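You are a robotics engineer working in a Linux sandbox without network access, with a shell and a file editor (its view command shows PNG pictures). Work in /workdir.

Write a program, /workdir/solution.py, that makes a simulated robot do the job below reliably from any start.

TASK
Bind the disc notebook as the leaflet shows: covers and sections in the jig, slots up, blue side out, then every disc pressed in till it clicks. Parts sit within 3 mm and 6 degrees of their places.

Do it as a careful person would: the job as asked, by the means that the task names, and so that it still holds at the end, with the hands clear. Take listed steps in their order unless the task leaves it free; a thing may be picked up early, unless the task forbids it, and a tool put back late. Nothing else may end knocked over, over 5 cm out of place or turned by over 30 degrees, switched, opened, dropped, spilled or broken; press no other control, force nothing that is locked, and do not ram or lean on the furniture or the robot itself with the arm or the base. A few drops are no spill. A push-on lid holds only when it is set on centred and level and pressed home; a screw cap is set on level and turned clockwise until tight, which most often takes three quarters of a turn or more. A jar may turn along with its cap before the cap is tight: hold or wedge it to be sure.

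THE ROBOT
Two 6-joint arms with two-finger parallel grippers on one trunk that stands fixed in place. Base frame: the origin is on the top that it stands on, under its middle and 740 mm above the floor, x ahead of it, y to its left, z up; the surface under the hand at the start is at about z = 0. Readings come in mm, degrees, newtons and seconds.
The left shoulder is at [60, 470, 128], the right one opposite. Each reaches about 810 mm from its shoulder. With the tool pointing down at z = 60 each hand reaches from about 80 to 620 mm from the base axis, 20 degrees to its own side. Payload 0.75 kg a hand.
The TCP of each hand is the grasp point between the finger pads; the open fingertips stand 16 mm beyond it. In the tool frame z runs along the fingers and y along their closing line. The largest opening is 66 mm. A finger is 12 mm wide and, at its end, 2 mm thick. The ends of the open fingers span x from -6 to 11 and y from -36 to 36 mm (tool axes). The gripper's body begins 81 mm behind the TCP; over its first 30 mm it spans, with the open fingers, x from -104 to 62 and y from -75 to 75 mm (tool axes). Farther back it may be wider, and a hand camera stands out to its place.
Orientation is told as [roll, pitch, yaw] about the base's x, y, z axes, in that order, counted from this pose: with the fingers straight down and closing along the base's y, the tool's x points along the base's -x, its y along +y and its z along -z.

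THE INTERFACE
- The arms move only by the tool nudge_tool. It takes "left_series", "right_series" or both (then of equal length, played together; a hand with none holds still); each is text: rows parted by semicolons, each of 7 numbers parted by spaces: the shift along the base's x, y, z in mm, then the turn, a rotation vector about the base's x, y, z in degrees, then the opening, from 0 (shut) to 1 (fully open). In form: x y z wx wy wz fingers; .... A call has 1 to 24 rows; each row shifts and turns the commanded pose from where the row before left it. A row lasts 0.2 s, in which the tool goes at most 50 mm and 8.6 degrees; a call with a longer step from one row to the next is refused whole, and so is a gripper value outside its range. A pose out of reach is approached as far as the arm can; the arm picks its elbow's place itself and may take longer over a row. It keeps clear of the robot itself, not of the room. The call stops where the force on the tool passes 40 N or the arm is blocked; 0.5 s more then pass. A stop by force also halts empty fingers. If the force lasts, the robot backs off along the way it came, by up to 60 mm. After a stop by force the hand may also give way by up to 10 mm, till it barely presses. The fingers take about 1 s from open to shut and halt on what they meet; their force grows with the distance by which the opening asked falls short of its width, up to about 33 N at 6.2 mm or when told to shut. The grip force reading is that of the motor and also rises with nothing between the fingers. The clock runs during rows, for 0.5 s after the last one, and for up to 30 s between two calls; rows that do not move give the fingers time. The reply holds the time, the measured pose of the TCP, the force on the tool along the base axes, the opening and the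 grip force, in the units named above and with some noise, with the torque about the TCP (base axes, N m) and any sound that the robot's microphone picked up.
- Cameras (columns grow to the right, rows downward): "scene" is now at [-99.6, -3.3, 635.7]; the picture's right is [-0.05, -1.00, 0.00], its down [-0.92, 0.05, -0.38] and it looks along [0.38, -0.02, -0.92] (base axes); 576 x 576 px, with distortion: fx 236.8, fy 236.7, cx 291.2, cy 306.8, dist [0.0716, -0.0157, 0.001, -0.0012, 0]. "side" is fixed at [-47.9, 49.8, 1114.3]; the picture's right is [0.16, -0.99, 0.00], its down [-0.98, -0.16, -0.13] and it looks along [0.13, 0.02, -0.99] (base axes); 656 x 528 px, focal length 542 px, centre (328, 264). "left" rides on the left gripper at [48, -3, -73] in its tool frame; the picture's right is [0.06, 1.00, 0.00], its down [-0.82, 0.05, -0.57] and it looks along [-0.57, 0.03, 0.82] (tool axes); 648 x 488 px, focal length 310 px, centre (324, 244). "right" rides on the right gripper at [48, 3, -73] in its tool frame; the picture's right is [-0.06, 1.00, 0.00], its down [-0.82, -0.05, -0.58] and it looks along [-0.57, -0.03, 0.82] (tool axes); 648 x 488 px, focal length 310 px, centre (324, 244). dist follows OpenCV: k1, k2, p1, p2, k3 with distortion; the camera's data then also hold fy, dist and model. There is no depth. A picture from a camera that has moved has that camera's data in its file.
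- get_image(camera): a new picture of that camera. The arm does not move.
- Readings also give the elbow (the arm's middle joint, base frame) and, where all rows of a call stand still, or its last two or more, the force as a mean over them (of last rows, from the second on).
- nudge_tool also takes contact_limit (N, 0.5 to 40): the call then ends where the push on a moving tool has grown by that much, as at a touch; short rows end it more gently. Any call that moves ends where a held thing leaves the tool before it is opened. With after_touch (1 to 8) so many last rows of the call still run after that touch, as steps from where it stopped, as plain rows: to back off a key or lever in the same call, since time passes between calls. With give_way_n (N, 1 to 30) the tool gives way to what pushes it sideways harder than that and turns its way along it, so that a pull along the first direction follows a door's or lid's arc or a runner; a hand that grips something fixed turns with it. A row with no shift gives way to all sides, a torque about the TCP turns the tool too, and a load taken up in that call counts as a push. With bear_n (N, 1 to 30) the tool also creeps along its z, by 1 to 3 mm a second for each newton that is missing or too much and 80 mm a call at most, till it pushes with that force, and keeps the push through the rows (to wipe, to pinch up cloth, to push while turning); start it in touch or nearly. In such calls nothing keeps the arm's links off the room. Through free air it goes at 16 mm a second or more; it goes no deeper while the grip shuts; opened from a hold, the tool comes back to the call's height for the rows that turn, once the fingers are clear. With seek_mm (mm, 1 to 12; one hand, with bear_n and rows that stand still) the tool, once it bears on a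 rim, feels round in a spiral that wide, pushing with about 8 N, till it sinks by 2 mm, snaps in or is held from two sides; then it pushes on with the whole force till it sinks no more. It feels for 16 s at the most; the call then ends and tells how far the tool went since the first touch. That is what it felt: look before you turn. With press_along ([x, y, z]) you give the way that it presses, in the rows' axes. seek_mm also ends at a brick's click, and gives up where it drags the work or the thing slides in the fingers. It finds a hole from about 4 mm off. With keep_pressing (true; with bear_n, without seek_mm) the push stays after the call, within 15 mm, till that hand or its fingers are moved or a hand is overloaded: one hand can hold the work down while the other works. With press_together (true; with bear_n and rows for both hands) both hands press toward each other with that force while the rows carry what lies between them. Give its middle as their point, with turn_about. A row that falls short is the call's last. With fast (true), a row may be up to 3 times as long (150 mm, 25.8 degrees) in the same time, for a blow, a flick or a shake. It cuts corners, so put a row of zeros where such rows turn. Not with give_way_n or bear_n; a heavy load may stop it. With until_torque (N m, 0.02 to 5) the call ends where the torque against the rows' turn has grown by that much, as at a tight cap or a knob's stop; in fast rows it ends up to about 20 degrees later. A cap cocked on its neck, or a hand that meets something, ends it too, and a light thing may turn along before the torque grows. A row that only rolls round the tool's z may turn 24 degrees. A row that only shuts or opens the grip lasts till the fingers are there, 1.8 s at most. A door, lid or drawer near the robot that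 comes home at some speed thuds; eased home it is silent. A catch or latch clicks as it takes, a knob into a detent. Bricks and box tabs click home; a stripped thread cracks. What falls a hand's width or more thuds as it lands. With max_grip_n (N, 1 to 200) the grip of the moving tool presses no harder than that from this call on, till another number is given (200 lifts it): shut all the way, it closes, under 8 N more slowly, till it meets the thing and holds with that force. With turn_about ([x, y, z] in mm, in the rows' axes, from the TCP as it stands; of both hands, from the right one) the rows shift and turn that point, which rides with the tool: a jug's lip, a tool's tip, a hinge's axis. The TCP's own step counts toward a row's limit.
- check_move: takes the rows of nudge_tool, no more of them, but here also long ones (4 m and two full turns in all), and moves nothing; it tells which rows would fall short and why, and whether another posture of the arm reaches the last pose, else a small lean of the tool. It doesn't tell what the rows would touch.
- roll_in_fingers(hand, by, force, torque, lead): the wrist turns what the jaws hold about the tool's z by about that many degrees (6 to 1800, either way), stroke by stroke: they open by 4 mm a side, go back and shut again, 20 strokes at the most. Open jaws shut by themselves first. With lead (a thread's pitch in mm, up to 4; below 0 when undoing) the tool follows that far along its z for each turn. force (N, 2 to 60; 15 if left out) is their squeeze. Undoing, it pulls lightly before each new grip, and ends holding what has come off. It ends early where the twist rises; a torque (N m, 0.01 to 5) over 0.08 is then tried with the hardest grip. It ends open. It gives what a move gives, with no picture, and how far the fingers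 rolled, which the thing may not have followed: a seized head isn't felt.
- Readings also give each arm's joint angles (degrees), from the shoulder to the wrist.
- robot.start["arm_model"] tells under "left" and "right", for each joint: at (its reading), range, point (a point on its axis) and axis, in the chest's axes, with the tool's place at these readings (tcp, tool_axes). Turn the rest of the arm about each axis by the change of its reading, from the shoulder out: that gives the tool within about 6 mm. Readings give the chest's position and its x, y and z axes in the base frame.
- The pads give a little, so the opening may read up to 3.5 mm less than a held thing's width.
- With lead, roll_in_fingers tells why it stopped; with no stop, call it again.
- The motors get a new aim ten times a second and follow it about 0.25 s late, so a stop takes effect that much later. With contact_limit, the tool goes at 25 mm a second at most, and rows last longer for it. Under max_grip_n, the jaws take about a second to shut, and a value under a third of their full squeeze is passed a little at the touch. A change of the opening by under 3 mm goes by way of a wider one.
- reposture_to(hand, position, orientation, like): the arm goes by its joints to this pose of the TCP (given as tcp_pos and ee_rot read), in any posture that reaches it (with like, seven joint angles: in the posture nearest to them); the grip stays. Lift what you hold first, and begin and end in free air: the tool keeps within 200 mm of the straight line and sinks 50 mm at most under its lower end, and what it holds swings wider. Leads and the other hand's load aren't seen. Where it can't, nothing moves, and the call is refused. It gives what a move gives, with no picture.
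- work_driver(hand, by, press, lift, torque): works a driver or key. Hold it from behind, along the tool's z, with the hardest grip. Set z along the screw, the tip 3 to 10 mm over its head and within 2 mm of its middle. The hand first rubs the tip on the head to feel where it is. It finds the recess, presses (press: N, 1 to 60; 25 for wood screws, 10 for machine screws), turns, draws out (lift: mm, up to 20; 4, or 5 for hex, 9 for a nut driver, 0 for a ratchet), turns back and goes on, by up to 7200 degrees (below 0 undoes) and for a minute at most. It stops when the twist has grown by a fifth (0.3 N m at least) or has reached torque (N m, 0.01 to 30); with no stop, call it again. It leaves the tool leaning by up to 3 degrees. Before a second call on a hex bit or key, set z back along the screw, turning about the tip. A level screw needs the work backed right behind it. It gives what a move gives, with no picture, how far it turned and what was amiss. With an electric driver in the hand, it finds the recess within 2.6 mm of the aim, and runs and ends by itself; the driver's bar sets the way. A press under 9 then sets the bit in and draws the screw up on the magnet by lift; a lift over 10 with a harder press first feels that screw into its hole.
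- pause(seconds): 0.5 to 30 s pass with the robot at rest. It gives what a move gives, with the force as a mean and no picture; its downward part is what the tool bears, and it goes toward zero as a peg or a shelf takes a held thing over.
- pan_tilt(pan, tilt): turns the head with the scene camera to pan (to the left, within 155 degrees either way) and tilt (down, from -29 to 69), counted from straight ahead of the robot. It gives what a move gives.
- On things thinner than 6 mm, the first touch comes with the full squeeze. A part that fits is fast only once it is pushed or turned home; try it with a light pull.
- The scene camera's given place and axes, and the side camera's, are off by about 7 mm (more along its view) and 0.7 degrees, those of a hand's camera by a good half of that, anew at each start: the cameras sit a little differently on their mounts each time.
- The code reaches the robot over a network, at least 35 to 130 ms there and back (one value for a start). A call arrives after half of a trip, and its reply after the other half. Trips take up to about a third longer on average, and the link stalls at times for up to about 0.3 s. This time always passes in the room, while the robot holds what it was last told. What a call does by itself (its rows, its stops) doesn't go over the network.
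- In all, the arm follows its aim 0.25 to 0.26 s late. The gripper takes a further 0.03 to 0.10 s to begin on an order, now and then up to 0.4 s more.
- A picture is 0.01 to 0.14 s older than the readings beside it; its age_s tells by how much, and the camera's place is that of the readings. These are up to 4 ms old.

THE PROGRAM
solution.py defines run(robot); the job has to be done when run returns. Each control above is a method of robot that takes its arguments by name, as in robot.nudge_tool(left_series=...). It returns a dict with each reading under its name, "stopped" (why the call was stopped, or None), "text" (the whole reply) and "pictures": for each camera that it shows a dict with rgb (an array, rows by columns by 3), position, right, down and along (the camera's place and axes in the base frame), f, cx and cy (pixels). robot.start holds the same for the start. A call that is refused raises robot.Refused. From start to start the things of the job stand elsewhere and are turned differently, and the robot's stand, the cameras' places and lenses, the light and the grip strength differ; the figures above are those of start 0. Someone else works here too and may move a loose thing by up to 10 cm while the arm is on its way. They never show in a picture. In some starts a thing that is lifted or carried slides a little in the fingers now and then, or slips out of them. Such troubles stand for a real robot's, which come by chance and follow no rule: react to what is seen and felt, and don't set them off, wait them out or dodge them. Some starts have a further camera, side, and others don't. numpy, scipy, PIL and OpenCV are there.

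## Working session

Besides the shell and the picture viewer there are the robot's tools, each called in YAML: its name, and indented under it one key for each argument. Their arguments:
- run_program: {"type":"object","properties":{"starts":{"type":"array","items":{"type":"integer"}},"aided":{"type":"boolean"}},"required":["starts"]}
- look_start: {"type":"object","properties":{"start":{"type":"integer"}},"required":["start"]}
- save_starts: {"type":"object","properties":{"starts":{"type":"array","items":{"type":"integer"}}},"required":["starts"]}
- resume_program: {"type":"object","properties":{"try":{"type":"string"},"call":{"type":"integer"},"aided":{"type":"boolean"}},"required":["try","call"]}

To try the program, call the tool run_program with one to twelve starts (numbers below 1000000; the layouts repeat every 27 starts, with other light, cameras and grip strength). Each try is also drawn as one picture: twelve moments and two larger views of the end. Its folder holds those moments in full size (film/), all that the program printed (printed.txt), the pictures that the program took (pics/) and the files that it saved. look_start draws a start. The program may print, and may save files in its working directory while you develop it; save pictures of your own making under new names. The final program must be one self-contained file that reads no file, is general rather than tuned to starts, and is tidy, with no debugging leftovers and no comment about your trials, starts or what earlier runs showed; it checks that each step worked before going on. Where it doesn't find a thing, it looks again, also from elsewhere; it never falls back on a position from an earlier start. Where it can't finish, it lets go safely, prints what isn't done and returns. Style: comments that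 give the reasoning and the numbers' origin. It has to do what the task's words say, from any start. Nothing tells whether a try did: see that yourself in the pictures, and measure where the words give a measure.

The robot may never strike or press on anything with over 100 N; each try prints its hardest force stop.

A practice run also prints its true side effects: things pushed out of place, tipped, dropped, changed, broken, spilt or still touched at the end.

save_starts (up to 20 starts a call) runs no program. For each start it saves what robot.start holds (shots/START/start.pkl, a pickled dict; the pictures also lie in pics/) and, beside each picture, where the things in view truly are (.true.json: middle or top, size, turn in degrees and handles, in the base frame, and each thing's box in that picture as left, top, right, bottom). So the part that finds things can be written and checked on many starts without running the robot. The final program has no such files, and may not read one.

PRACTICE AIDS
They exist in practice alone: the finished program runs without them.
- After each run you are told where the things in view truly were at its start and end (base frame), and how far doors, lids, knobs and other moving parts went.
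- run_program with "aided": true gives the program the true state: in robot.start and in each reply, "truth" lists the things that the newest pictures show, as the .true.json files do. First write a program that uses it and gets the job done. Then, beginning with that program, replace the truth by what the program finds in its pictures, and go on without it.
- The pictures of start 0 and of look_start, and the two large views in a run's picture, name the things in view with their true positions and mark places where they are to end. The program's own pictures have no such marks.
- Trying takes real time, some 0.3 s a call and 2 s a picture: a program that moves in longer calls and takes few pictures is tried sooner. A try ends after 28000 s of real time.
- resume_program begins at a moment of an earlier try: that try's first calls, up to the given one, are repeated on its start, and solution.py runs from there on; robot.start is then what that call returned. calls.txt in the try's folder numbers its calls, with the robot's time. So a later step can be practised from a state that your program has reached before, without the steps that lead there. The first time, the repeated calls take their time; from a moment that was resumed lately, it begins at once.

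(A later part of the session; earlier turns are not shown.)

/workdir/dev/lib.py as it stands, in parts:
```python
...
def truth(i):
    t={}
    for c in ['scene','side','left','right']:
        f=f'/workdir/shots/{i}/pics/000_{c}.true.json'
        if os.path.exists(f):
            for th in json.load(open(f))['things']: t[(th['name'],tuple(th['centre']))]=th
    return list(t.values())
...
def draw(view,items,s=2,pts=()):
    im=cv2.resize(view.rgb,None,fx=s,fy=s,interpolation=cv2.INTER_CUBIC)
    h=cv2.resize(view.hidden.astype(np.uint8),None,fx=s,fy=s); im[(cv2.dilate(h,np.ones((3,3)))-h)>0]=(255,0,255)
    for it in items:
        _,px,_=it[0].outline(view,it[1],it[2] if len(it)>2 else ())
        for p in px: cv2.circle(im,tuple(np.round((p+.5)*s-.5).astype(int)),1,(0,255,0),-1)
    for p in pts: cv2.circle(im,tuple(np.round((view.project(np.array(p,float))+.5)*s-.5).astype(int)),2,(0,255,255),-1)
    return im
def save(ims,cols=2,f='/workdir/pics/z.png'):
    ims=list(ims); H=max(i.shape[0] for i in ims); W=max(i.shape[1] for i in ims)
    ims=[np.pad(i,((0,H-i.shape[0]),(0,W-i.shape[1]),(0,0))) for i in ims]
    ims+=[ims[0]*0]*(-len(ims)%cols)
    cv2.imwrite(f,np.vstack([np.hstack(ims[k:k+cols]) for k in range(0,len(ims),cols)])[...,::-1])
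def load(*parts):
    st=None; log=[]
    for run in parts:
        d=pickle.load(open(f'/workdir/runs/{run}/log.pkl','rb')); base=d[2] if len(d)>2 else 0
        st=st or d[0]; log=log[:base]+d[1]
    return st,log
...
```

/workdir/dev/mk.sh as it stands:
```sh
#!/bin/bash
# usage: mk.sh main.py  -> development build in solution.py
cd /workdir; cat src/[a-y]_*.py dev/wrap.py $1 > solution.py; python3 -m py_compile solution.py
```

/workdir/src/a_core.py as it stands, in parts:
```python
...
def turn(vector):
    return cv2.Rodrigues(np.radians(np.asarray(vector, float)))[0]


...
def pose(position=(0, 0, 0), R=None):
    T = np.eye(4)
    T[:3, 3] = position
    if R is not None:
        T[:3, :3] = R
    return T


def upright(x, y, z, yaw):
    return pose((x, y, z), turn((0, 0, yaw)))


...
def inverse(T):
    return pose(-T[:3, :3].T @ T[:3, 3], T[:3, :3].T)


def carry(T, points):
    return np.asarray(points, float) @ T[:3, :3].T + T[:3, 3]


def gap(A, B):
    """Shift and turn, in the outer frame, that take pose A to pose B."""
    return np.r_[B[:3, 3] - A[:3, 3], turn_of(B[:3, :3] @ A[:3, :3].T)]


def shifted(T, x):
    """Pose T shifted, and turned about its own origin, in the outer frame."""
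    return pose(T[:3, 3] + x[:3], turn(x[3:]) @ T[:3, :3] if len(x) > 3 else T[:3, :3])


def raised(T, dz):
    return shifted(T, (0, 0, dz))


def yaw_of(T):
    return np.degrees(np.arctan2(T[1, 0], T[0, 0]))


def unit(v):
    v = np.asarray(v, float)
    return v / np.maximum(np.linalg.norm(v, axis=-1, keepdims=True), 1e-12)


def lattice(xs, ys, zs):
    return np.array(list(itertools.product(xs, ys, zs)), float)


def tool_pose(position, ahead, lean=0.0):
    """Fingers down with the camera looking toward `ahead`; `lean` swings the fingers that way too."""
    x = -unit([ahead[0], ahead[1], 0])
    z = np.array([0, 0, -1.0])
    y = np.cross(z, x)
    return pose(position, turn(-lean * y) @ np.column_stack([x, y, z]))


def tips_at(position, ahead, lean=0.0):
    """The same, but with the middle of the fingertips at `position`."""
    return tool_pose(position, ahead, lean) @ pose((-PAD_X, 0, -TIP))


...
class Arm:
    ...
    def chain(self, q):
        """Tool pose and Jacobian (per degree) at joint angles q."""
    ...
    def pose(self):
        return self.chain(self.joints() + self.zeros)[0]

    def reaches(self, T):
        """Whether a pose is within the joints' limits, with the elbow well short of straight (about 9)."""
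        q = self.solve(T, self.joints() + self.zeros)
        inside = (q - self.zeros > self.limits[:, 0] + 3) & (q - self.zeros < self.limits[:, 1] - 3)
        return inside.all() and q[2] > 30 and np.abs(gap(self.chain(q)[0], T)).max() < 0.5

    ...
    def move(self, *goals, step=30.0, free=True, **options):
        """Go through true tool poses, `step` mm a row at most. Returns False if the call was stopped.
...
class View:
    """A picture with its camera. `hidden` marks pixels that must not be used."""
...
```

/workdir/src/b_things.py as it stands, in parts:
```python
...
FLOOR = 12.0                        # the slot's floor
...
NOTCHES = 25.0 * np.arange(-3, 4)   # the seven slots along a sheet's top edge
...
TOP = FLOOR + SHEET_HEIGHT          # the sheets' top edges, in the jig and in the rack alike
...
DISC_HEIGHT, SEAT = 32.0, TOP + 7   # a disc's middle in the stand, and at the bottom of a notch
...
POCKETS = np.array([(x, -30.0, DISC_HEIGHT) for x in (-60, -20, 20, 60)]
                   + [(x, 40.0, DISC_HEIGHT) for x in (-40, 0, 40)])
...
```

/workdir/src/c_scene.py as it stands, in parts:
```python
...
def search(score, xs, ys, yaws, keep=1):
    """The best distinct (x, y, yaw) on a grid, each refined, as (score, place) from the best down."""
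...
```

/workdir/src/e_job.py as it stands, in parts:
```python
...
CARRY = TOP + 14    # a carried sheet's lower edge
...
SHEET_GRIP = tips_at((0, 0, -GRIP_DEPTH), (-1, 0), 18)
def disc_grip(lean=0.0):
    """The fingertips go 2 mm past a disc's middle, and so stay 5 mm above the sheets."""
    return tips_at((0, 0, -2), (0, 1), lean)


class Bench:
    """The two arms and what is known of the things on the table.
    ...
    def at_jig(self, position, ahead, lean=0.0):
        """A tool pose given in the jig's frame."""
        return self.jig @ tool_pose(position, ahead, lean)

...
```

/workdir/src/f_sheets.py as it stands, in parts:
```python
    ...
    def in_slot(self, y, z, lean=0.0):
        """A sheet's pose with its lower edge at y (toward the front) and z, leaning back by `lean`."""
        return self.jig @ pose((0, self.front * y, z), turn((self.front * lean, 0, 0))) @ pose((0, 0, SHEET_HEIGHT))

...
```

```bash
cd /workdir && cat > dev/t_x.py <<'EOF'
import pickle,glob,re,numpy as np
r=pickle.load(open(glob.glob('runs/015*/res.pkl')[0],'rb'))
print('leans -50..60')
for k in range(0,len(r),4):
    s=''
    for i,c,yaw,flip,side,pre,text in r[k:k+4]:
        m=re.search(r'short: row ([\d, ]+)',text)
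        bad=[int(x) for x in m.group(1).split(',')] if m else []
        s+=' | '+''.join('x' if pre+1+j in bad else '.' for j in range(12))
    print(f'{i:2d} {np.hypot(c[0]-60,c[1]+470):4.0f} {c[0]:4.0f} {c[1]:5.0f} {yaw:5.0f}',s)
EOF
python3 dev/t_x.py
```

```text
leans -50..60
14  113   74  -358  -106  | xxxxxxxxxxxx | xxxxxxxxxxxx | xxxxxxxxxxxx | xxxxxxxxxxxx
 4  119  116  -365   -99  | xxxxxxxxxxxx | xxxxxxxxxxxx | xxxxxxxxxxxx | xxxxxxxxxxxx
22  125   38  -347   -93  | xxxxxxxxxxxx | xxxxxxxxxxxx | xxxxxxxxxxxx | xxxxxxxxxxxx
 2  125   52  -345   -96  | xxxxxxxxxxxx | xxxxxxxxxxxx | xxxxxxxxxxxx | xxxxxxxxxxxx
 0  136  101  -340  -111  | xxxxxxxxxxxx | xxxxxxxxxxxx | xxxxxxxxxxxx | xxxxxxxxxxxx
19  138   78  -333  -112  | xxxxxxxxxxxx | xxxxxxxxxxxx | xxxxxxxxxxxx | xxxxxxxxxxxx
 0  139   29  -334  -111  | xxxxxxxxxxxx | xxxxxxxxxxxx | xxxxxxxxxxxx | xxxxxxxxxxxx
11  141  130  -348   -66  | ....xxxxxxxx | ....xxxxxxxx | xxxxxxxxxxxx | xxxxxxxxxxxx
21  141   91  -332  -126  | xxxxxxxxxxxx | xxxxxxxxxxxx | xxxxxxxxxxxx | xxxxxxxxxxxx
22  147  109  -331   -93  | xxxxxxxxxxxx | xxxxxxxxxxxx | xxxxxxxxxxxx | xxxxxxxxxxxx
 2  151  124  -333   -96  | xxxxxxxxxxxx | ..xxxxxxxxxx | xxxxxxxxxxxx | xxxxxxxxxxxx
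26  154  149  -344   -91  | ...xxxxxxxxx | ....xxxxxxxx | xxxxxxxxxxxx | xxxxxxxxxxxx
 4  158  122  -325   -99  | xxxxxxxxxxxx | .......xxxxx | xxxxxxxxxxxx | xxxxx.......
 3  159   82  -313   -72  | ......xxxxxx | .......xxxxx | xxxxxxxxxxx. | xxxxxxxx....
 2  165   56  -305   -96  | xxxxxxxxxxxx | ............ | ..xxxxxxxxxx | ...........x
 4  173  189  -355   -99  | ......xxxxxx | .......xxxxx | xxxxxxxx.... | xxxxxx......
```

```bash
cd /workdir && cat > dev/t_x.py <<'EOF'
exec(open('/workdir/dev/lib.py').read())
st,log=load('013_start0')
ims=[log[n-1][2]['pictures']['right']['rgb'] for n in (317,319)]
s=pickle.load(open('shots/0/start.pkl','rb'))['pictures']
ims.append(cv2.resize(np.asarray(s['scene']['rgb'])[0:244,360:576],None,fx=2,fy=2,interpolation=cv2.INTER_CUBIC))
ims.append(np.asarray(s['side']['rgb'])[:488,:648])
save(ims)
EOF
python3 dev/t_x.py
```

```text
(no output)
```

View /workdir/pics/z.png

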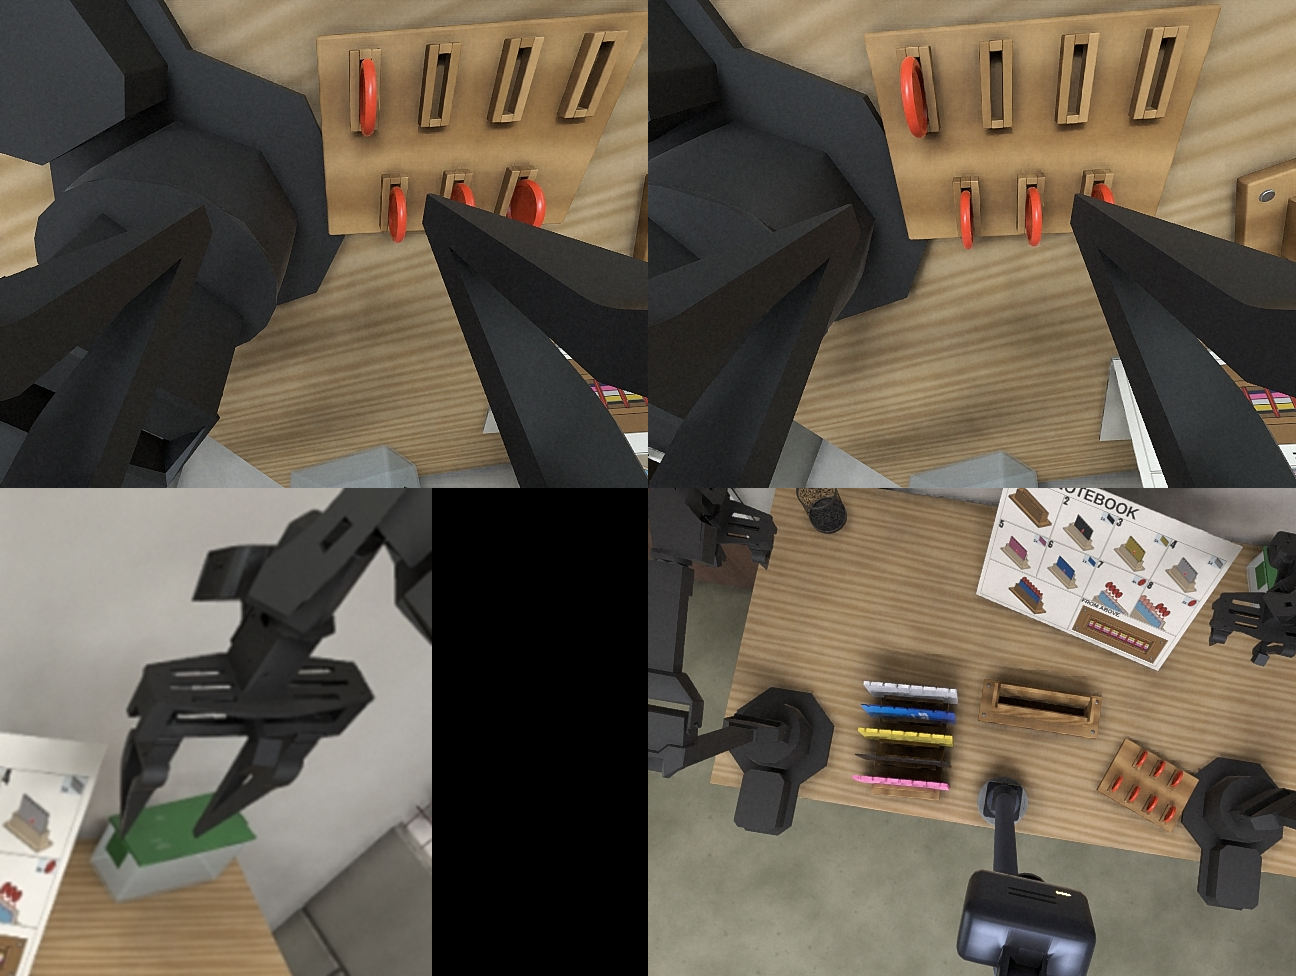

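View /workdir/runs/014_start0/film.png

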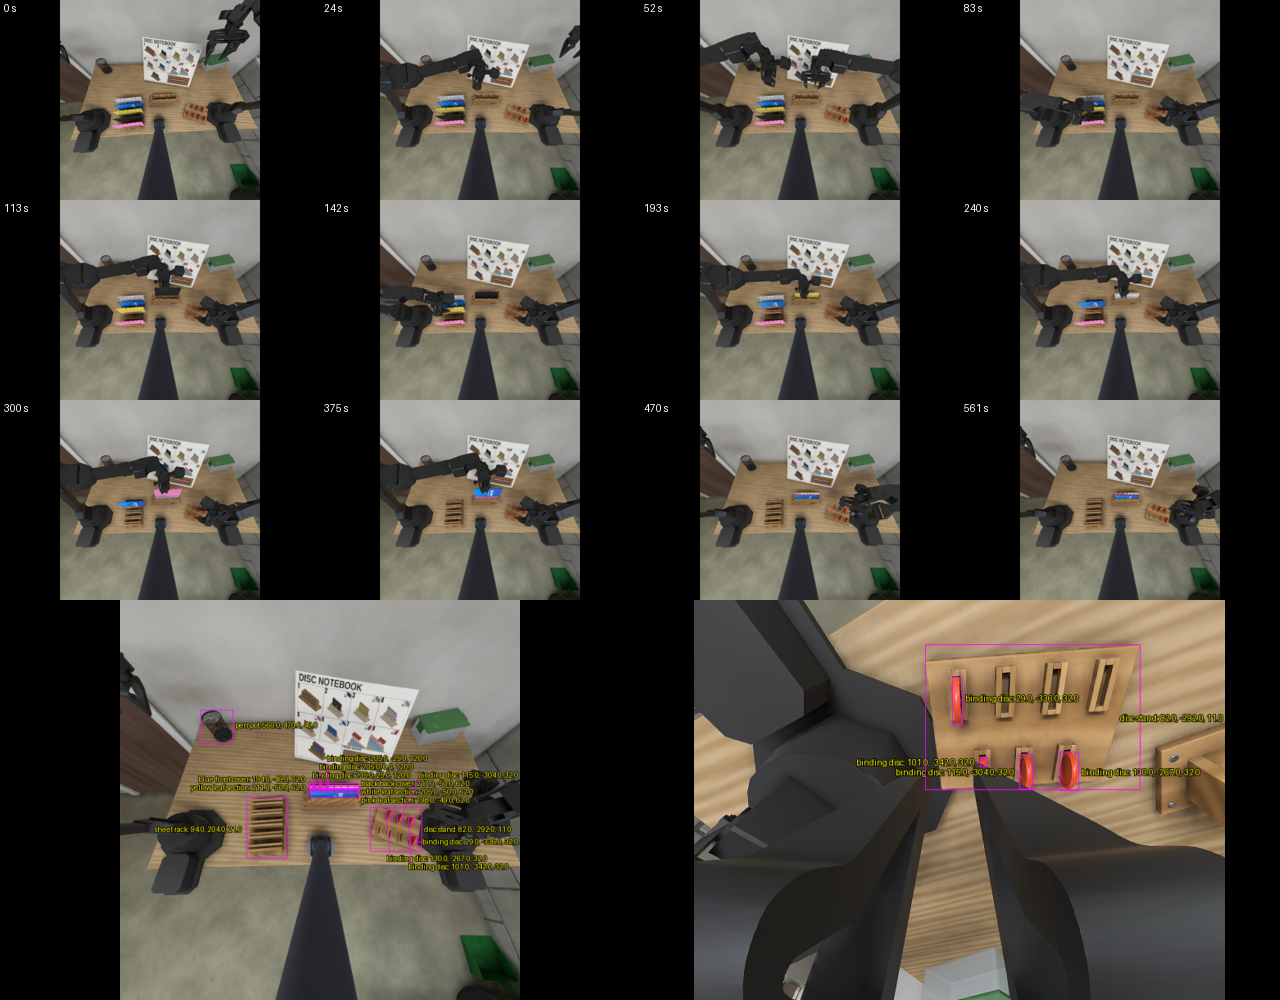

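```bash
cd /workdir && cat > dev/m2.py <<'EOF'
import re
def main(robot):
    b=Bench(robot)
    for s,y in (('left',1),('right',-1)): b.arms[s].move(tool_pose((200,y*290,260),(1,-y*1.0)))
    things=pickle.load(open('/workdir/dev/things.pkl','rb')); lay=pickle.load(open('/workdir/dev/layouts.pkl','rb'))
    out=open('res.txt','w')
    def chk(arm,T,name):
        r=' '.join(f'{v:.2f}' for v in (*gap(arm.chain(arm.aim)[0],T),1))
        t=robot._r.check_move(**{arm.side+'_series':r})['text']
        if 'every row' not in t:
            m=re.search(r'row 1: (.*?); short by ([\d.]+) mm and ([\d.]+)',t)
            print(name,T[:3,3].round(),m.groups() if m else t,file=out)
    def toward(T,p,d): return shifted(T,np.r_[d*unit(np.array(p)-T[:2,3]),0])
    jigs={}
    for i in range(27):
        J=lay[i][0]; key=(min((98,150,205),key=lambda x:abs(x-J[0,3])),min((0,-50,66),key=lambda x:abs(x-J[1,3])))
        jigs[key]=i
        arm=b.arms['right' if i==12 else 'left']; sg=-1 if i==12 else 1
        for c,yaw,name in things[i][1]:
            S=upright(c[0],c[1],TOP,yaw)
            if S[1,0]*sg<0: S=S@upright(0,0,0,180)
            if np.hypot(c[0]-60,c[1]-470*sg)<235: chk(arm,toward(S@SHEET_GRIP,(60,470*sg),10),f'{i} sheet base {name}')
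            if np.hypot(c[0],c[1])<205:
                chk(arm,toward(S@SHEET_GRIP,(0,0),10),f'{i} sheet post {name}')
        if i in (7,13,20):
            for c,yaw in things[i][0]:
                if np.hypot(c[0],c[1])<180:
                    D=upright(*c,yaw)
                    if D[0,1]<0: D=D@upright(0,0,0,180)
                    for d in (0,10,20): chk(b.arms['right'],toward(D@disc_grip(),(0,0),d),f'{i} disc post +{d}')
                    for s in (25,-25): chk(b.arms['right'],D@tool_pose((s,22,100),(0,1)),f'{i} disc view')
    for (x,y),i in jigs.items():
        sg=-1 if i==12 else 1
        b.jig=upright(x,y,0,90*sg); sa=b.arms['right' if i==12 else 'left']; da=b.arms['left' if i==12 else 'right']
        o=b.outward; n=f'jig {x},{y}'
        for z in (CARRY,FLOOR-8):
            b.front=1
            for yy in (-10,10): chk(sa,b.in_slot(yy,z)@SHEET_GRIP,n+f' insert {yy} {z}')
        chk(sa,b.at_jig((85,0,190),(-1,0)),n+' centre')
        chk(sa,b.jig@tips_at((12,0,TOP),(0,o)),n+' press sheet')
        for side in (1,-1):
            chk(da,b.at_jig((-200,150*side,230),(4,-3*side),10),n+f' post high {side*o}')
            chk(da,b.at_jig((-200,150*side,115),(4,-3*side),27),n+f' post {side*o}')
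        for arm,end in ((sa,1),(da,-1)):
            for along,across,z,sideways,lean in [(90, 0, 220, 0, 0), (110, 30, 190, -0.25, 10), (70, 0, 175, 0.25, -8), (140, 15, 190, 0, 24),(60, 20, 185, -0.1, 0), (85, 0, 175, 0.1, 5)]:
                chk(arm,b.at_jig((end * along, o * across, z), (-end, o * sideways), lean),n+f' look {end} {along}')
        for along, across, z in ((40, 0, 200), (-40, 10, 180), (0, 25, 170)):
            chk(da,b.at_jig((-along,o*across,z),(0,o)),n+f' look2 {along}')
        turned = upright(0, 0, 0, 0 if o > 0 else 180)
        for notch in NOTCHES:
            seat = b.jig @ pose((notch, 0, SEAT)) @ turned
            lean=next((lean for lean in range(0, 25, 4) if da.reaches(raised(seat, 22) @ disc_grip(lean))), 25)
            chk(da,toward(raised(seat,-10)@disc_grip(lean),(0,0),8),n+f' press {notch} lean {lean}')
            chk(da,raised(seat,24)@disc_grip(lean),n+f' press high {notch} lean {lean}')
    out.close()
EOF
dev/mk.sh dev/m2.py
```

```text
(no output)
```

run_program:
  starts: [0]
  aided: true

```text
start 0: the program ran to its end; ended at 24 s after 317 calls; force stops 0; side effects: none; picture: runs/016_start0/film.png
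truly, at the start (base frame, mm): black back cover middle [48.0, 201.0, 62.0], turned -86.0 degrees; yellow leaf section middle [94.0, 204.0, 62.0], turned -86.0 degrees; white leaf section middle [184.0, 210.0, 62.0], turned -86.0 degrees; pink leaf section middle [4.0, 198.0, 62.0], turned -86.0 degrees; blue front cover middle [140.0, 207.0, 62.0], turned -86.0 degrees; binding disc middle [72.0, -222.0, 32.0], turned -111.0 degrees; binding disc middle [58.0, -259.0, 32.0], turned -111.0 degrees; binding disc middle [43.0, -296.0, 32.0], turned -111.0 degrees; binding disc middle [29.0, -334.0, 32.0], turned -111.0 degrees; binding disc middle [130.0, -266.0, 32.0], turned -111.0 degrees; binding disc middle [116.0, -303.0, 32.0], turned -111.0 degrees; binding disc middle [101.0, -340.0, 32.0], turned -111.0 degrees; disc notebook leaflet middle [472.0, -106.0, 133.0], turned -105.0 degrees; disc stand middle [82.0, -290.0, 11.0], turned -111.0 degrees; pen pot middle [560.0, 470.0, 49.0], turned -90.0 degrees; left clip middle [539.0, -453.0, 64.0], turned to -0.0 degrees (shut 0.0, open 100.0)
truly, at the end (base frame, mm): black back cover middle [48.0, 201.0, 62.0], turned -86.0 degrees; yellow leaf section middle [94.0, 204.0, 62.0], turned -86.0 degrees; white leaf section middle [184.0, 210.0, 62.0], turned -86.0 degrees; pink leaf section middle [4.0, 198.0, 62.0], turned -86.0 degrees; blue front cover middle [140.0, 207.0, 62.0], turned -86.0 degrees; binding disc middle [72.0, -222.0, 32.0], turned -111.0 degrees; binding disc middle [58.0, -259.0, 32.0], turned -111.0 degrees; binding disc middle [43.0, -296.0, 32.0], turned -111.0 degrees; binding disc middle [29.0, -334.0, 32.0], turned -111.0 degrees; binding disc middle [130.0, -266.0, 32.0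], turned -111.0 degrees; binding disc middle [116.0, -303.0, 32.0], turned -111.0 degrees; binding disc middle [101.0, -340.0, 32.0], turned -111.0 degrees; disc stand middle [82.0, -290.0, 11.0], turned -111.0 degrees; sheet rack middle [94.0, 204.0, 21.0], turned -86.0 degrees; disc notebook leaflet middle [472.0, -106.0, 133.0], turned -105.0 degrees; left clip middle [539.0, -453.0, 64.0], turned to -0.0 degrees (shut 0.0, open 100.0)
truly, parts that move: left clip turns from 0 (shut) to 100 (open) degrees: -0 at the start, -0 to -0 on the way, -0 at the end
```

```bash
cd /workdir; cat runs/016*/printed.txt | tail -5; cat runs/016*/res.txt
```

```text
(no output)
```

```bash
cd /workdir && ls -la runs/016*/; wc runs/016*/res.txt; cat > dev/t_x.py <<'EOF'
exec(open('/workdir/dev/lib.py').read())
st,log=load('016_start0')
ims=[]
for i in (17,12):
    s=pickle.load(open(f'shots/{i}/start.pkl','rb'))['pictures']
    for c in ('scene','side'):
        if c in s:
            v=View(s[c]); pts=[(15*np.cos(a),15*np.sin(a),z) for a in np.arange(0,6.3,.5) for z in (0,150,300)]
            ims.append(draw(v,[],1,pts))
save(ims)
EOF
python3 dev/t_x.py
```

```text
total 4788
drwxr-xr-x  4 agent agent    4096 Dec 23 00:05 .
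drwxr-xr-x 16 agent agent    4096 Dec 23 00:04 ..
-rw-r--r--  1 agent agent    6798 Jan  1  1970 calls.txt
-rw-r--r--  1 agent agent       5 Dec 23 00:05 check.pkl
drwxr-xr-x  2 agent agent    4096 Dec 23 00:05 film
-rw-r--r--  1 agent agent  845034 Jan  1  1970 film.png
-rw-r--r--  1 agent agent 3948942 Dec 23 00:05 log.pkl
drwxr-xr-x  2 agent agent    4096 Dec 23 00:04 pics
-rw-r--r--  1 agent agent       0 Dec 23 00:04 printed.txt
-rw-r--r--  1 agent agent       0 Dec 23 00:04 res.txt
-rw-r--r--  1 agent agent   72834 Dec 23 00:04 solution.py
0 0 0 runs/016_start0/res.txt
```

View /workdir/pics/z.png

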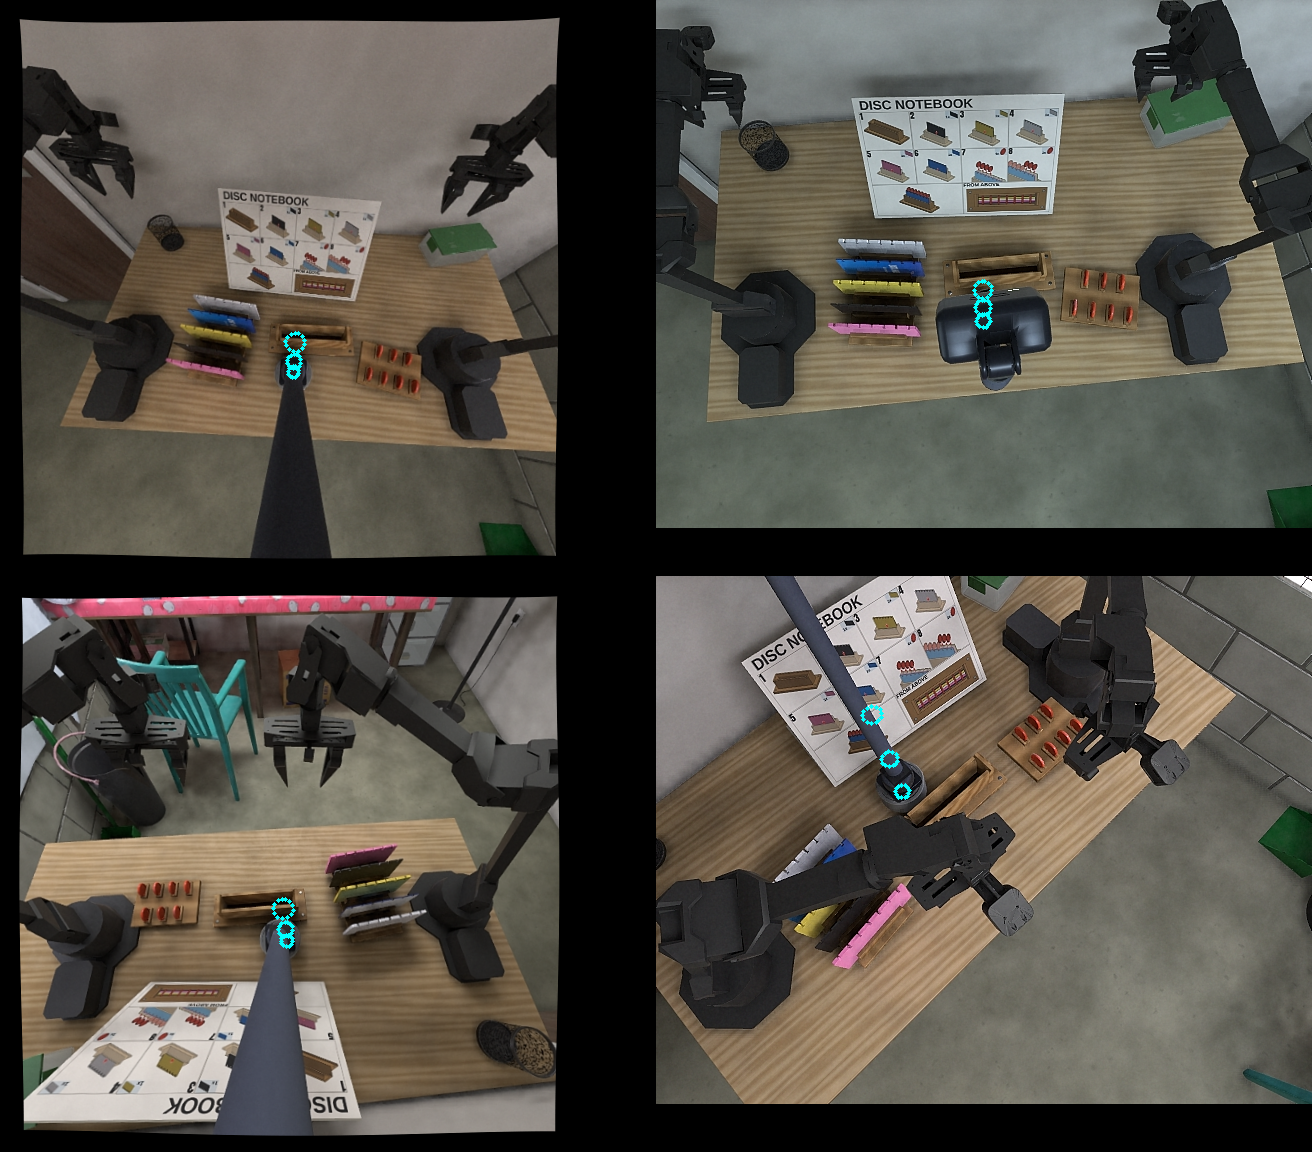

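```bash
cd /workdir && cat > dev/m2.py <<'EOF'
import re
def main(robot):
    b=Bench(robot)
    arm=b.arms['right']; arm.move(tool_pose((110,-270,150),(1,0)))
    things=pickle.load(open('/workdir/dev/things.pkl','rb'))
    out=open('res.txt','w')
    def chk(T):
        r=' '.join(f'{v:.2f}' for v in (*gap(arm.chain(arm.aim)[0],T),.36))
        t=robot._r.check_move(right_series=r)['text']
        if 'every row' in t: return '  .'
        m=re.search(r'row 1: (.*?); short by ([\d.]+) mm and ([\d.]+)',t)
        return f'{float(m.group(2)):3.0f}' if m and 'body' in m.group(1) else '  ?'
    discs=[(np.hypot(c[0]-60,c[1]+470),i,c,yaw) for i in things if i!=12 for c,yaw in things[i][0]]
    discs.sort(key=lambda d:d[0])
    for dist,i,c,yaw in discs[:14]+discs[14:40:3]:
        disc=upright(*c,yaw)
        if disc[0,1]<0: disc=disc@upright(0,0,0,180)
        s=''
        for side in (0,8,14,20):
            D=disc@pose((0,0,-13))@pose(R=turn((0,-side,0)))@pose((0,0,13))
            s+=' |'+''.join(chk(D@disc_grip(l)) for l in (-30,-15,0,15,30))
        print(f'{i:2d} {dist:4.0f} {c[0]:4.0f} {c[1]:5.0f} {yaw:5.0f}',s,file=out)
    out.close()
EOF
dev/mk.sh dev/m2.py
```

```text
(no output)
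```

run_program:
  starts: [0]
  aided: true

```text
start 0: the program ran to its end; ended at 30 s after 461 calls; force stops 0; side effects: none; picture: runs/017_start0/film.png
truly, at the start (base frame, mm): black back cover middle [48.0, 201.0, 62.0], turned -86.0 degrees; yellow leaf section middle [94.0, 204.0, 62.0], turned -86.0 degrees; white leaf section middle [184.0, 210.0, 62.0], turned -86.0 degrees; pink leaf section middle [4.0, 198.0, 62.0], turned -86.0 degrees; blue front cover middle [140.0, 207.0, 62.0], turned -86.0 degrees; binding disc middle [72.0, -222.0, 32.0], turned -111.0 degrees; binding disc middle [58.0, -259.0, 32.0], turned -111.0 degrees; binding disc middle [43.0, -296.0, 32.0], turned -111.0 degrees; binding disc middle [29.0, -334.0, 32.0], turned -111.0 degrees; binding disc middle [130.0, -266.0, 32.0], turned -111.0 degrees; binding disc middle [116.0, -303.0, 32.0], turned -111.0 degrees; binding disc middle [101.0, -340.0, 32.0], turned -111.0 degrees; disc notebook leaflet middle [472.0, -106.0, 133.0], turned -105.0 degrees; disc stand middle [82.0, -290.0, 11.0], turned -111.0 degrees; pen pot middle [560.0, 470.0, 49.0], turned -90.0 degrees; left clip middle [539.0, -453.0, 64.0], turned to -0.0 degrees (shut 0.0, open 100.0)
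truly, at the end (base frame, mm): black back cover middle [48.0, 201.0, 62.0], turned -86.0 degrees; yellow leaf section middle [94.0, 204.0, 62.0], turned -86.0 degrees; white leaf section middle [184.0, 210.0, 62.0], turned -86.0 degrees; pink leaf section middle [4.0, 198.0, 62.0], turned -86.0 degrees; blue front cover middle [140.0, 207.0, 62.0], turned -86.0 degrees; binding disc middle [72.0, -222.0, 32.0], turned -111.0 degrees; binding disc middle [58.0, -259.0, 32.0], turned -111.0 degrees; binding disc middle [43.0, -296.0, 32.0], turned -111.0 degrees; binding disc middle [29.0, -334.0, 32.0], turned -111.0 degrees; binding disc middle [130.0, -266.0, 32.0], turned -111.0 degrees; binding disc middle [116.0, -303.0, 32.0], turned -111.0 degrees; binding disc middle [101.0, -340.0, 32.0], turned -111.0 degrees; disc stand middle [82.0, -290.0, 11.0], turned -111.0 degrees; pen pot middle [560.0, 470.0, 49.0], turned -90.0 degrees; disc notebook leaflet middle [472.0, -106.0, 133.0], turned -105.0 degrees
truly, parts that move: left clip turns from 0 (shut) to 100 (open) degrees: -0 at the start, -0 to -0 on the way, -0 at the end
```

```bash
cd /workdir; cat runs/017*/printed.txt | tail -5; cat runs/017*/res.txt
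```

```text
14  113   74  -358  -106  | 52 51 53 53 55 | 47 47 48 49 51 | 43 43 43 45 47 | 39 39 40 41 43
 4  119  116  -365   -99  | 50 49 49 48 49 | 45 44 44 43 45 | 43 41 40 40 40 | 39 37 36 36 38
22  125   38  -347   -93  | 53 53 55 56 58 | 47 48 50 51 55 | 44 44 45 48 50 | 39 39 41 43 46
 2  125   52  -345   -96  | 47 48 48 50 52 | 42 42 43 45 47 | 36 37 39 41 44 | 32 32 35 36 40
 0  136  101  -340  -111  | 36 33 28 31 33 | 31 26 21 21 26 | 27 20 15 14 20 | 20 13  6  .  9
19  138   78  -333  -112  | 34 29 29 29 31 | 28 22 21 21 22 | 22 14 11 11 12 | 16  6  .  .  .
 0  139   29  -334  -111  | 50 47 46 43 42 | 45 42 40 35 33 | 41 36 33 29 25 | 36 31 26 19 12
11  141  130  -348   -66  |  . 19 28 35 40 |  .  5 20 28 34 |  .  . 14 22 29 |  .  .  5 17 26
21  141   91  -332  -126  | 35 27 24 23 21 | 29 20 15 13 10 | 24 14  6  .  . | 18  7  .  .  .
14  143  147  -357  -106  | 39 38 39 38 39 | 32 30 31 32 34 | 23 23 24 26 29 |  8 13 15 18 23
15  145   75  -326  -120  | 30 26 25 22 21 | 24 20 16 12 10 | 17 12  7  .  . | 12  .  .  .  .
 9  147   91  -326  -124  | 30 24 18 18 14 | 24 15  9  6  . | 19  8  .  .  . | 13  .  .  .  .
22  147  109  -331   -93  | 16 17 17 21 28 |  5  5  6 11 20 |  .  .  .  . 13 |  .  .  .  .  6
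16  149  133  -340  -115  | 29 27 23 22 22 | 21 17 14 12 11 | 12  7  4  .  . |  .  .  .  .  .
17  150   55  -320  -103  | 25 23 23 23 24 | 14 13 13 12 11 |  6  .  .  .  . |  .  .  .  .  .
 6  153  171  -365   -97  |  . 32 38 42 46 |  .  . 26 34 39 |  .  . 14 26 34 |  .  .  . 15 27
26  154  149  -344   -91  |  . 18 24 28 33 |  .  . 13 20 25 |  .  .  . 12 19 |  .  .  .  . 13
 8  157   36  -315  -118  | 36 31 26 18  . | 31 23 15  .  . | 24 16  .  .  . | 17  5  .  .  .
18  158   17  -318  -102  | 37 34 31 27 17 | 29 25 18  3  . | 24 15  .  .  . | 15  .  .  .  .
 5  160   38  -312   -58  |  .  . 16 28 37 |  .  .  . 19 29 |  .  .  .  8 22 |  .  .  .  . 13
 2  165   56  -305   -96  |  5  5  5  5  6 |  .  .  .  .  . |  .  .  .  .  . |  .  .  .  .  .
 1  172  204  -376  -108  |  .  .  . 33 42 |  .  .  .  . 30 |  .  .  .  . 16 |  .  .  .  .  .
 0  176  116  -303  -111  |  .  .  .  .  . |  .  .  .  .  . |  .  .  .  .  . |  .  .  .  .  .
```

```bash
cd /workdir && cat > dev/t_x.py <<'EOF'
exec(open('/workdir/dev/lib.py').read())
things=pickle.load(open('dev/things.pkl','rb')); lay=pickle.load(open('dev/layouts.pkl','rb'))
print([x for x in truth(0) if 'leaflet' in x['name'] or 'stand' in x['name']])
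def outline(hx,hy): return np.r_[lattice(np.linspace(-hx,hx,18),(-hy,hy),[0]),lattice((-hx,hx),np.linspace(-hy,hy,13),[0])]
def dist_rect(T,h,p):
    l=np.abs(carry(inverse(T),p)[...,:2])-h
    return (np.linalg.norm(np.maximum(l,0),axis=-1)+np.minimum(l.max(-1),0)).min(-1)
for i in range(27):
    d=np.array([c for c,_ in things[i][0]]); yaw=things[i][0][0][1]
    best=None
    for y in (yaw,yaw+180):
        R=upright(0,0,0,y); c=d.mean(0)-carry(R,POCKETS).mean(0); S=upright(c[0],c[1],0,y)
        e=np.linalg.norm(carry(S,POCKETS)[:,None]-d,axis=2).min(1).max()
        if best is None or e<best[0]: best=(e,S)
    S=best[1]; J=lay[i][0]; key=(min((98,153,205),key=lambda x:abs(x-J[0,3])),min((0,-50,66),key=lambda x:abs(x-J[1,3]))); J=upright(*key,0,90)
    base=np.array([60,470*np.sign(S[1,3])]); o=carry(S,outline(80,62))
    lf=[x for x in truth(i) if 'leaflet' in x['name']]
    s=f'{i:2d} {S[:2,3].round()} {yaw_of(S):5.0f} jig {key} gap {dist_rect(J,(125,45),o):4.0f} leaflet {lf[0]["centre"] if lf else None}'
    V=lattice(np.arange(-30,200,3),np.arange(-120,121,3),[0])
    for R0 in (182,162):
        ok=np.linalg.norm(d[None,:,:2]+V[:,None,:2]-base,axis=2).min(1)>=R0
        g=np.min([dist_rect(J,(125,45),o[None]+k*V[:,None]) for k in (.33,.66,1)],0)
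        ok&=g>=min(5,dist_rect(J,(125,45),o)-1)
        v=V[ok][np.argmin(np.linalg.norm(V[ok],axis=1))] if ok.any() else None
        s+=f' | {R0}: {None if v is None else (v[:2],int(np.linalg.norm(v)))}'
    print(s.replace('array','').replace('.00',''))
EOF
python3 dev/t_x.py
```

```text
[{'name': 'disc notebook leaflet', 'centre': [472.0, -106.0, 133.0], 'size': [420.0, 193.0, 265.0], 'yaw': -105.0, 'tilt': 0, 'foot_top_z': [0.0, 265.0], 'box': [313, 116, 648, 425]}, {'name': 'disc stand', 'centre': [82.0, -290.0, 11.0], 'size': [170.0, 124.0, 22.0], 'yaw': -111.0, 'tilt': 0, 'foot_top_z': [0.0, 22.0]}]
 0 [  78 -289]  -111 jig (205, -50) gap   55 leaflet [472.0, -106.0, 133.0] | 182: (([ 9, 45]), 45) | 162: (([ 0, 27]), 27)
 1 [ 251 -328]  -108 jig (153, -50) gap   61 leaflet None | 182: (([9, 6]), 10) | 162: (([0, 0]), 0)
 2 [  88 -289]   -96 jig (153, 0) gap   85 leaflet [422.0, 38.0, 133.0] | 182: (([ 0, 57]), 57) | 162: (([-12,  36]), 37)
 3 [  92 -247]   -72 jig (205, -50) gap   25 leaflet [393.0, -125.0, 133.0] | 182: (([ 0, 24]), 24) | 162: (([0, 6]), 6)
 4 [ 155 -310]   -99 jig (205, -50) gap   54 leaflet [454.0, -97.0, 133.0] | 182: (([57, 39]), 69) | 162: (([24, 36]), 43)
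 5 [  32 -245]   -58 jig (153, 0) gap   66 leaflet [407.0, 18.0, 133.0] | 182: (([ 0, 24]), 24) | 162: (([0, 3]), 3)
 6 [ 208 -310]   -97 jig (205, -50) gap   48 leaflet [441.0, 47.0, 133.0] | 182: (([21, 21]), 29) | 162: (([6, 9]), 10)
 7 [  48 -193]   -96 jig (205, -50) gap   42 leaflet [414.0, -153.0, 133.0] | 182: (([0, 0]), 0) | 162: (([0, 0]), 0)
 8 [  20 -261]  -118 jig (153, 0) gap   81 leaflet [411.0, 89.0, 133.0] | 182: (([-9, 24]), 25) | 162: (([0, 6]), 6)
 9 [ 149 -293]  -124 jig (205, 0) gap   69 leaflet [390.0, 74.0, 133.0] | 182: (([12, 33]), 35) | 162: (([ 3, 15]), 15)
10 [ 188 -249]  -108 jig (205, 0) gap   30 leaflet [476.0, 7.0, 133.0] | 182: (([0, 0]), 0) | 162: (([0, 0]), 0)
11 [ 133 -281]   -66 jig (153, 0) gap   58 leaflet [391.0, -37.0, 133.0] | 182: (([21, 36]), 41) | 162: (([12, 18]), 21)
12 [131 302]    89 jig (98, 66) gap   31 leaflet None | 182: (([ 66, -27]), 71) | 162: (([ 27, -24]), 36)
13 [  59 -191]   -97 jig (205, -50) gap   29 leaflet [449.0, 36.0, 133.0] | 182: (([0, 0]), 0) | 162: (([0, 0]), 0)
14 [ 119 -308]  -106 jig (205, -50) gap   59 leaflet [466.0, -146.0, 133.0] | 182: (([96, 33]), 101) | 162: (([12, 48]), 49)
15 [ 131 -289]  -120 jig (205, -50) gap   33 leaflet [455.0, 17.0, 133.0] | 182: (([-9, 39]), 40) | 162: (([ 0, 18]), 18)
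16 [ 186 -299]  -115 jig (205, -50) gap   25 leaflet [451.0, -52.0, 133.0] | 182: (([33, 18]), 37) | 162: (([ 6, 12]), 13)
17 [  25 -272]  -103 jig (98, -50) gap   22 leaflet None | 182: (([189,   0]), 189) | 162: (([ 0, 12]), 12)
18 [  59 -265]  -102 jig (205, -50) gap   34 leaflet [469.0, -119.0, 133.0] | 182: (([-6, 24]), 24) | 162: (([0, 6]), 6)
19 [  56 -281]  -112 jig (205, -50) gap   57 leaflet [432.0, -33.0, 133.0] | 182: (([15, 42]), 44) | 162: (([ 0, 24]), 24)
20 [  51 -182]   -90 jig (205, -50) gap   47 leaflet [408.0, -107.0, 133.0] | 182: (([0, 0]), 0) | 162: (([0, 0]), 0)
21 [ 150 -301]  -126 jig (153, 0) gap   75 leaflet [429.0, -28.0, 133.0] | 182: (([12, 39]), 40) | 162: (([ 3, 21]), 21)
22 [  71 -289]   -93 jig (153, -50) gap   35 leaflet [374.0, -106.0, 133.0] | 182: (([132,  24]), 134) | 162: (([93, 24]), 96)
23 [ 226 -287]   -92 jig (205, -50) gap   30 leaflet [460.0, -167.0, 133.0] | 182: (([0, 0]), 0) | 162: (([0, 0]), 0)
24 [ 106 -250]   -72 jig (205, -50) gap   13 leaflet [458.0, 18.0, 133.0] | 182: (([ 0, 27]), 27) | 162: (([0, 6]), 6)
25 [  41 -259]  -123 jig (153, 0) gap   69 leaflet None | 182: (([ 0, 27]), 27) | 162: (([0, 6]), 6)
26 [ 180 -285]   -91 jig (205, -50) gap   30 leaflet [426.0, -99.0, 133.0] | 182: (([15, 24]), 28) | 162: (([6, 6]), 8)
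```

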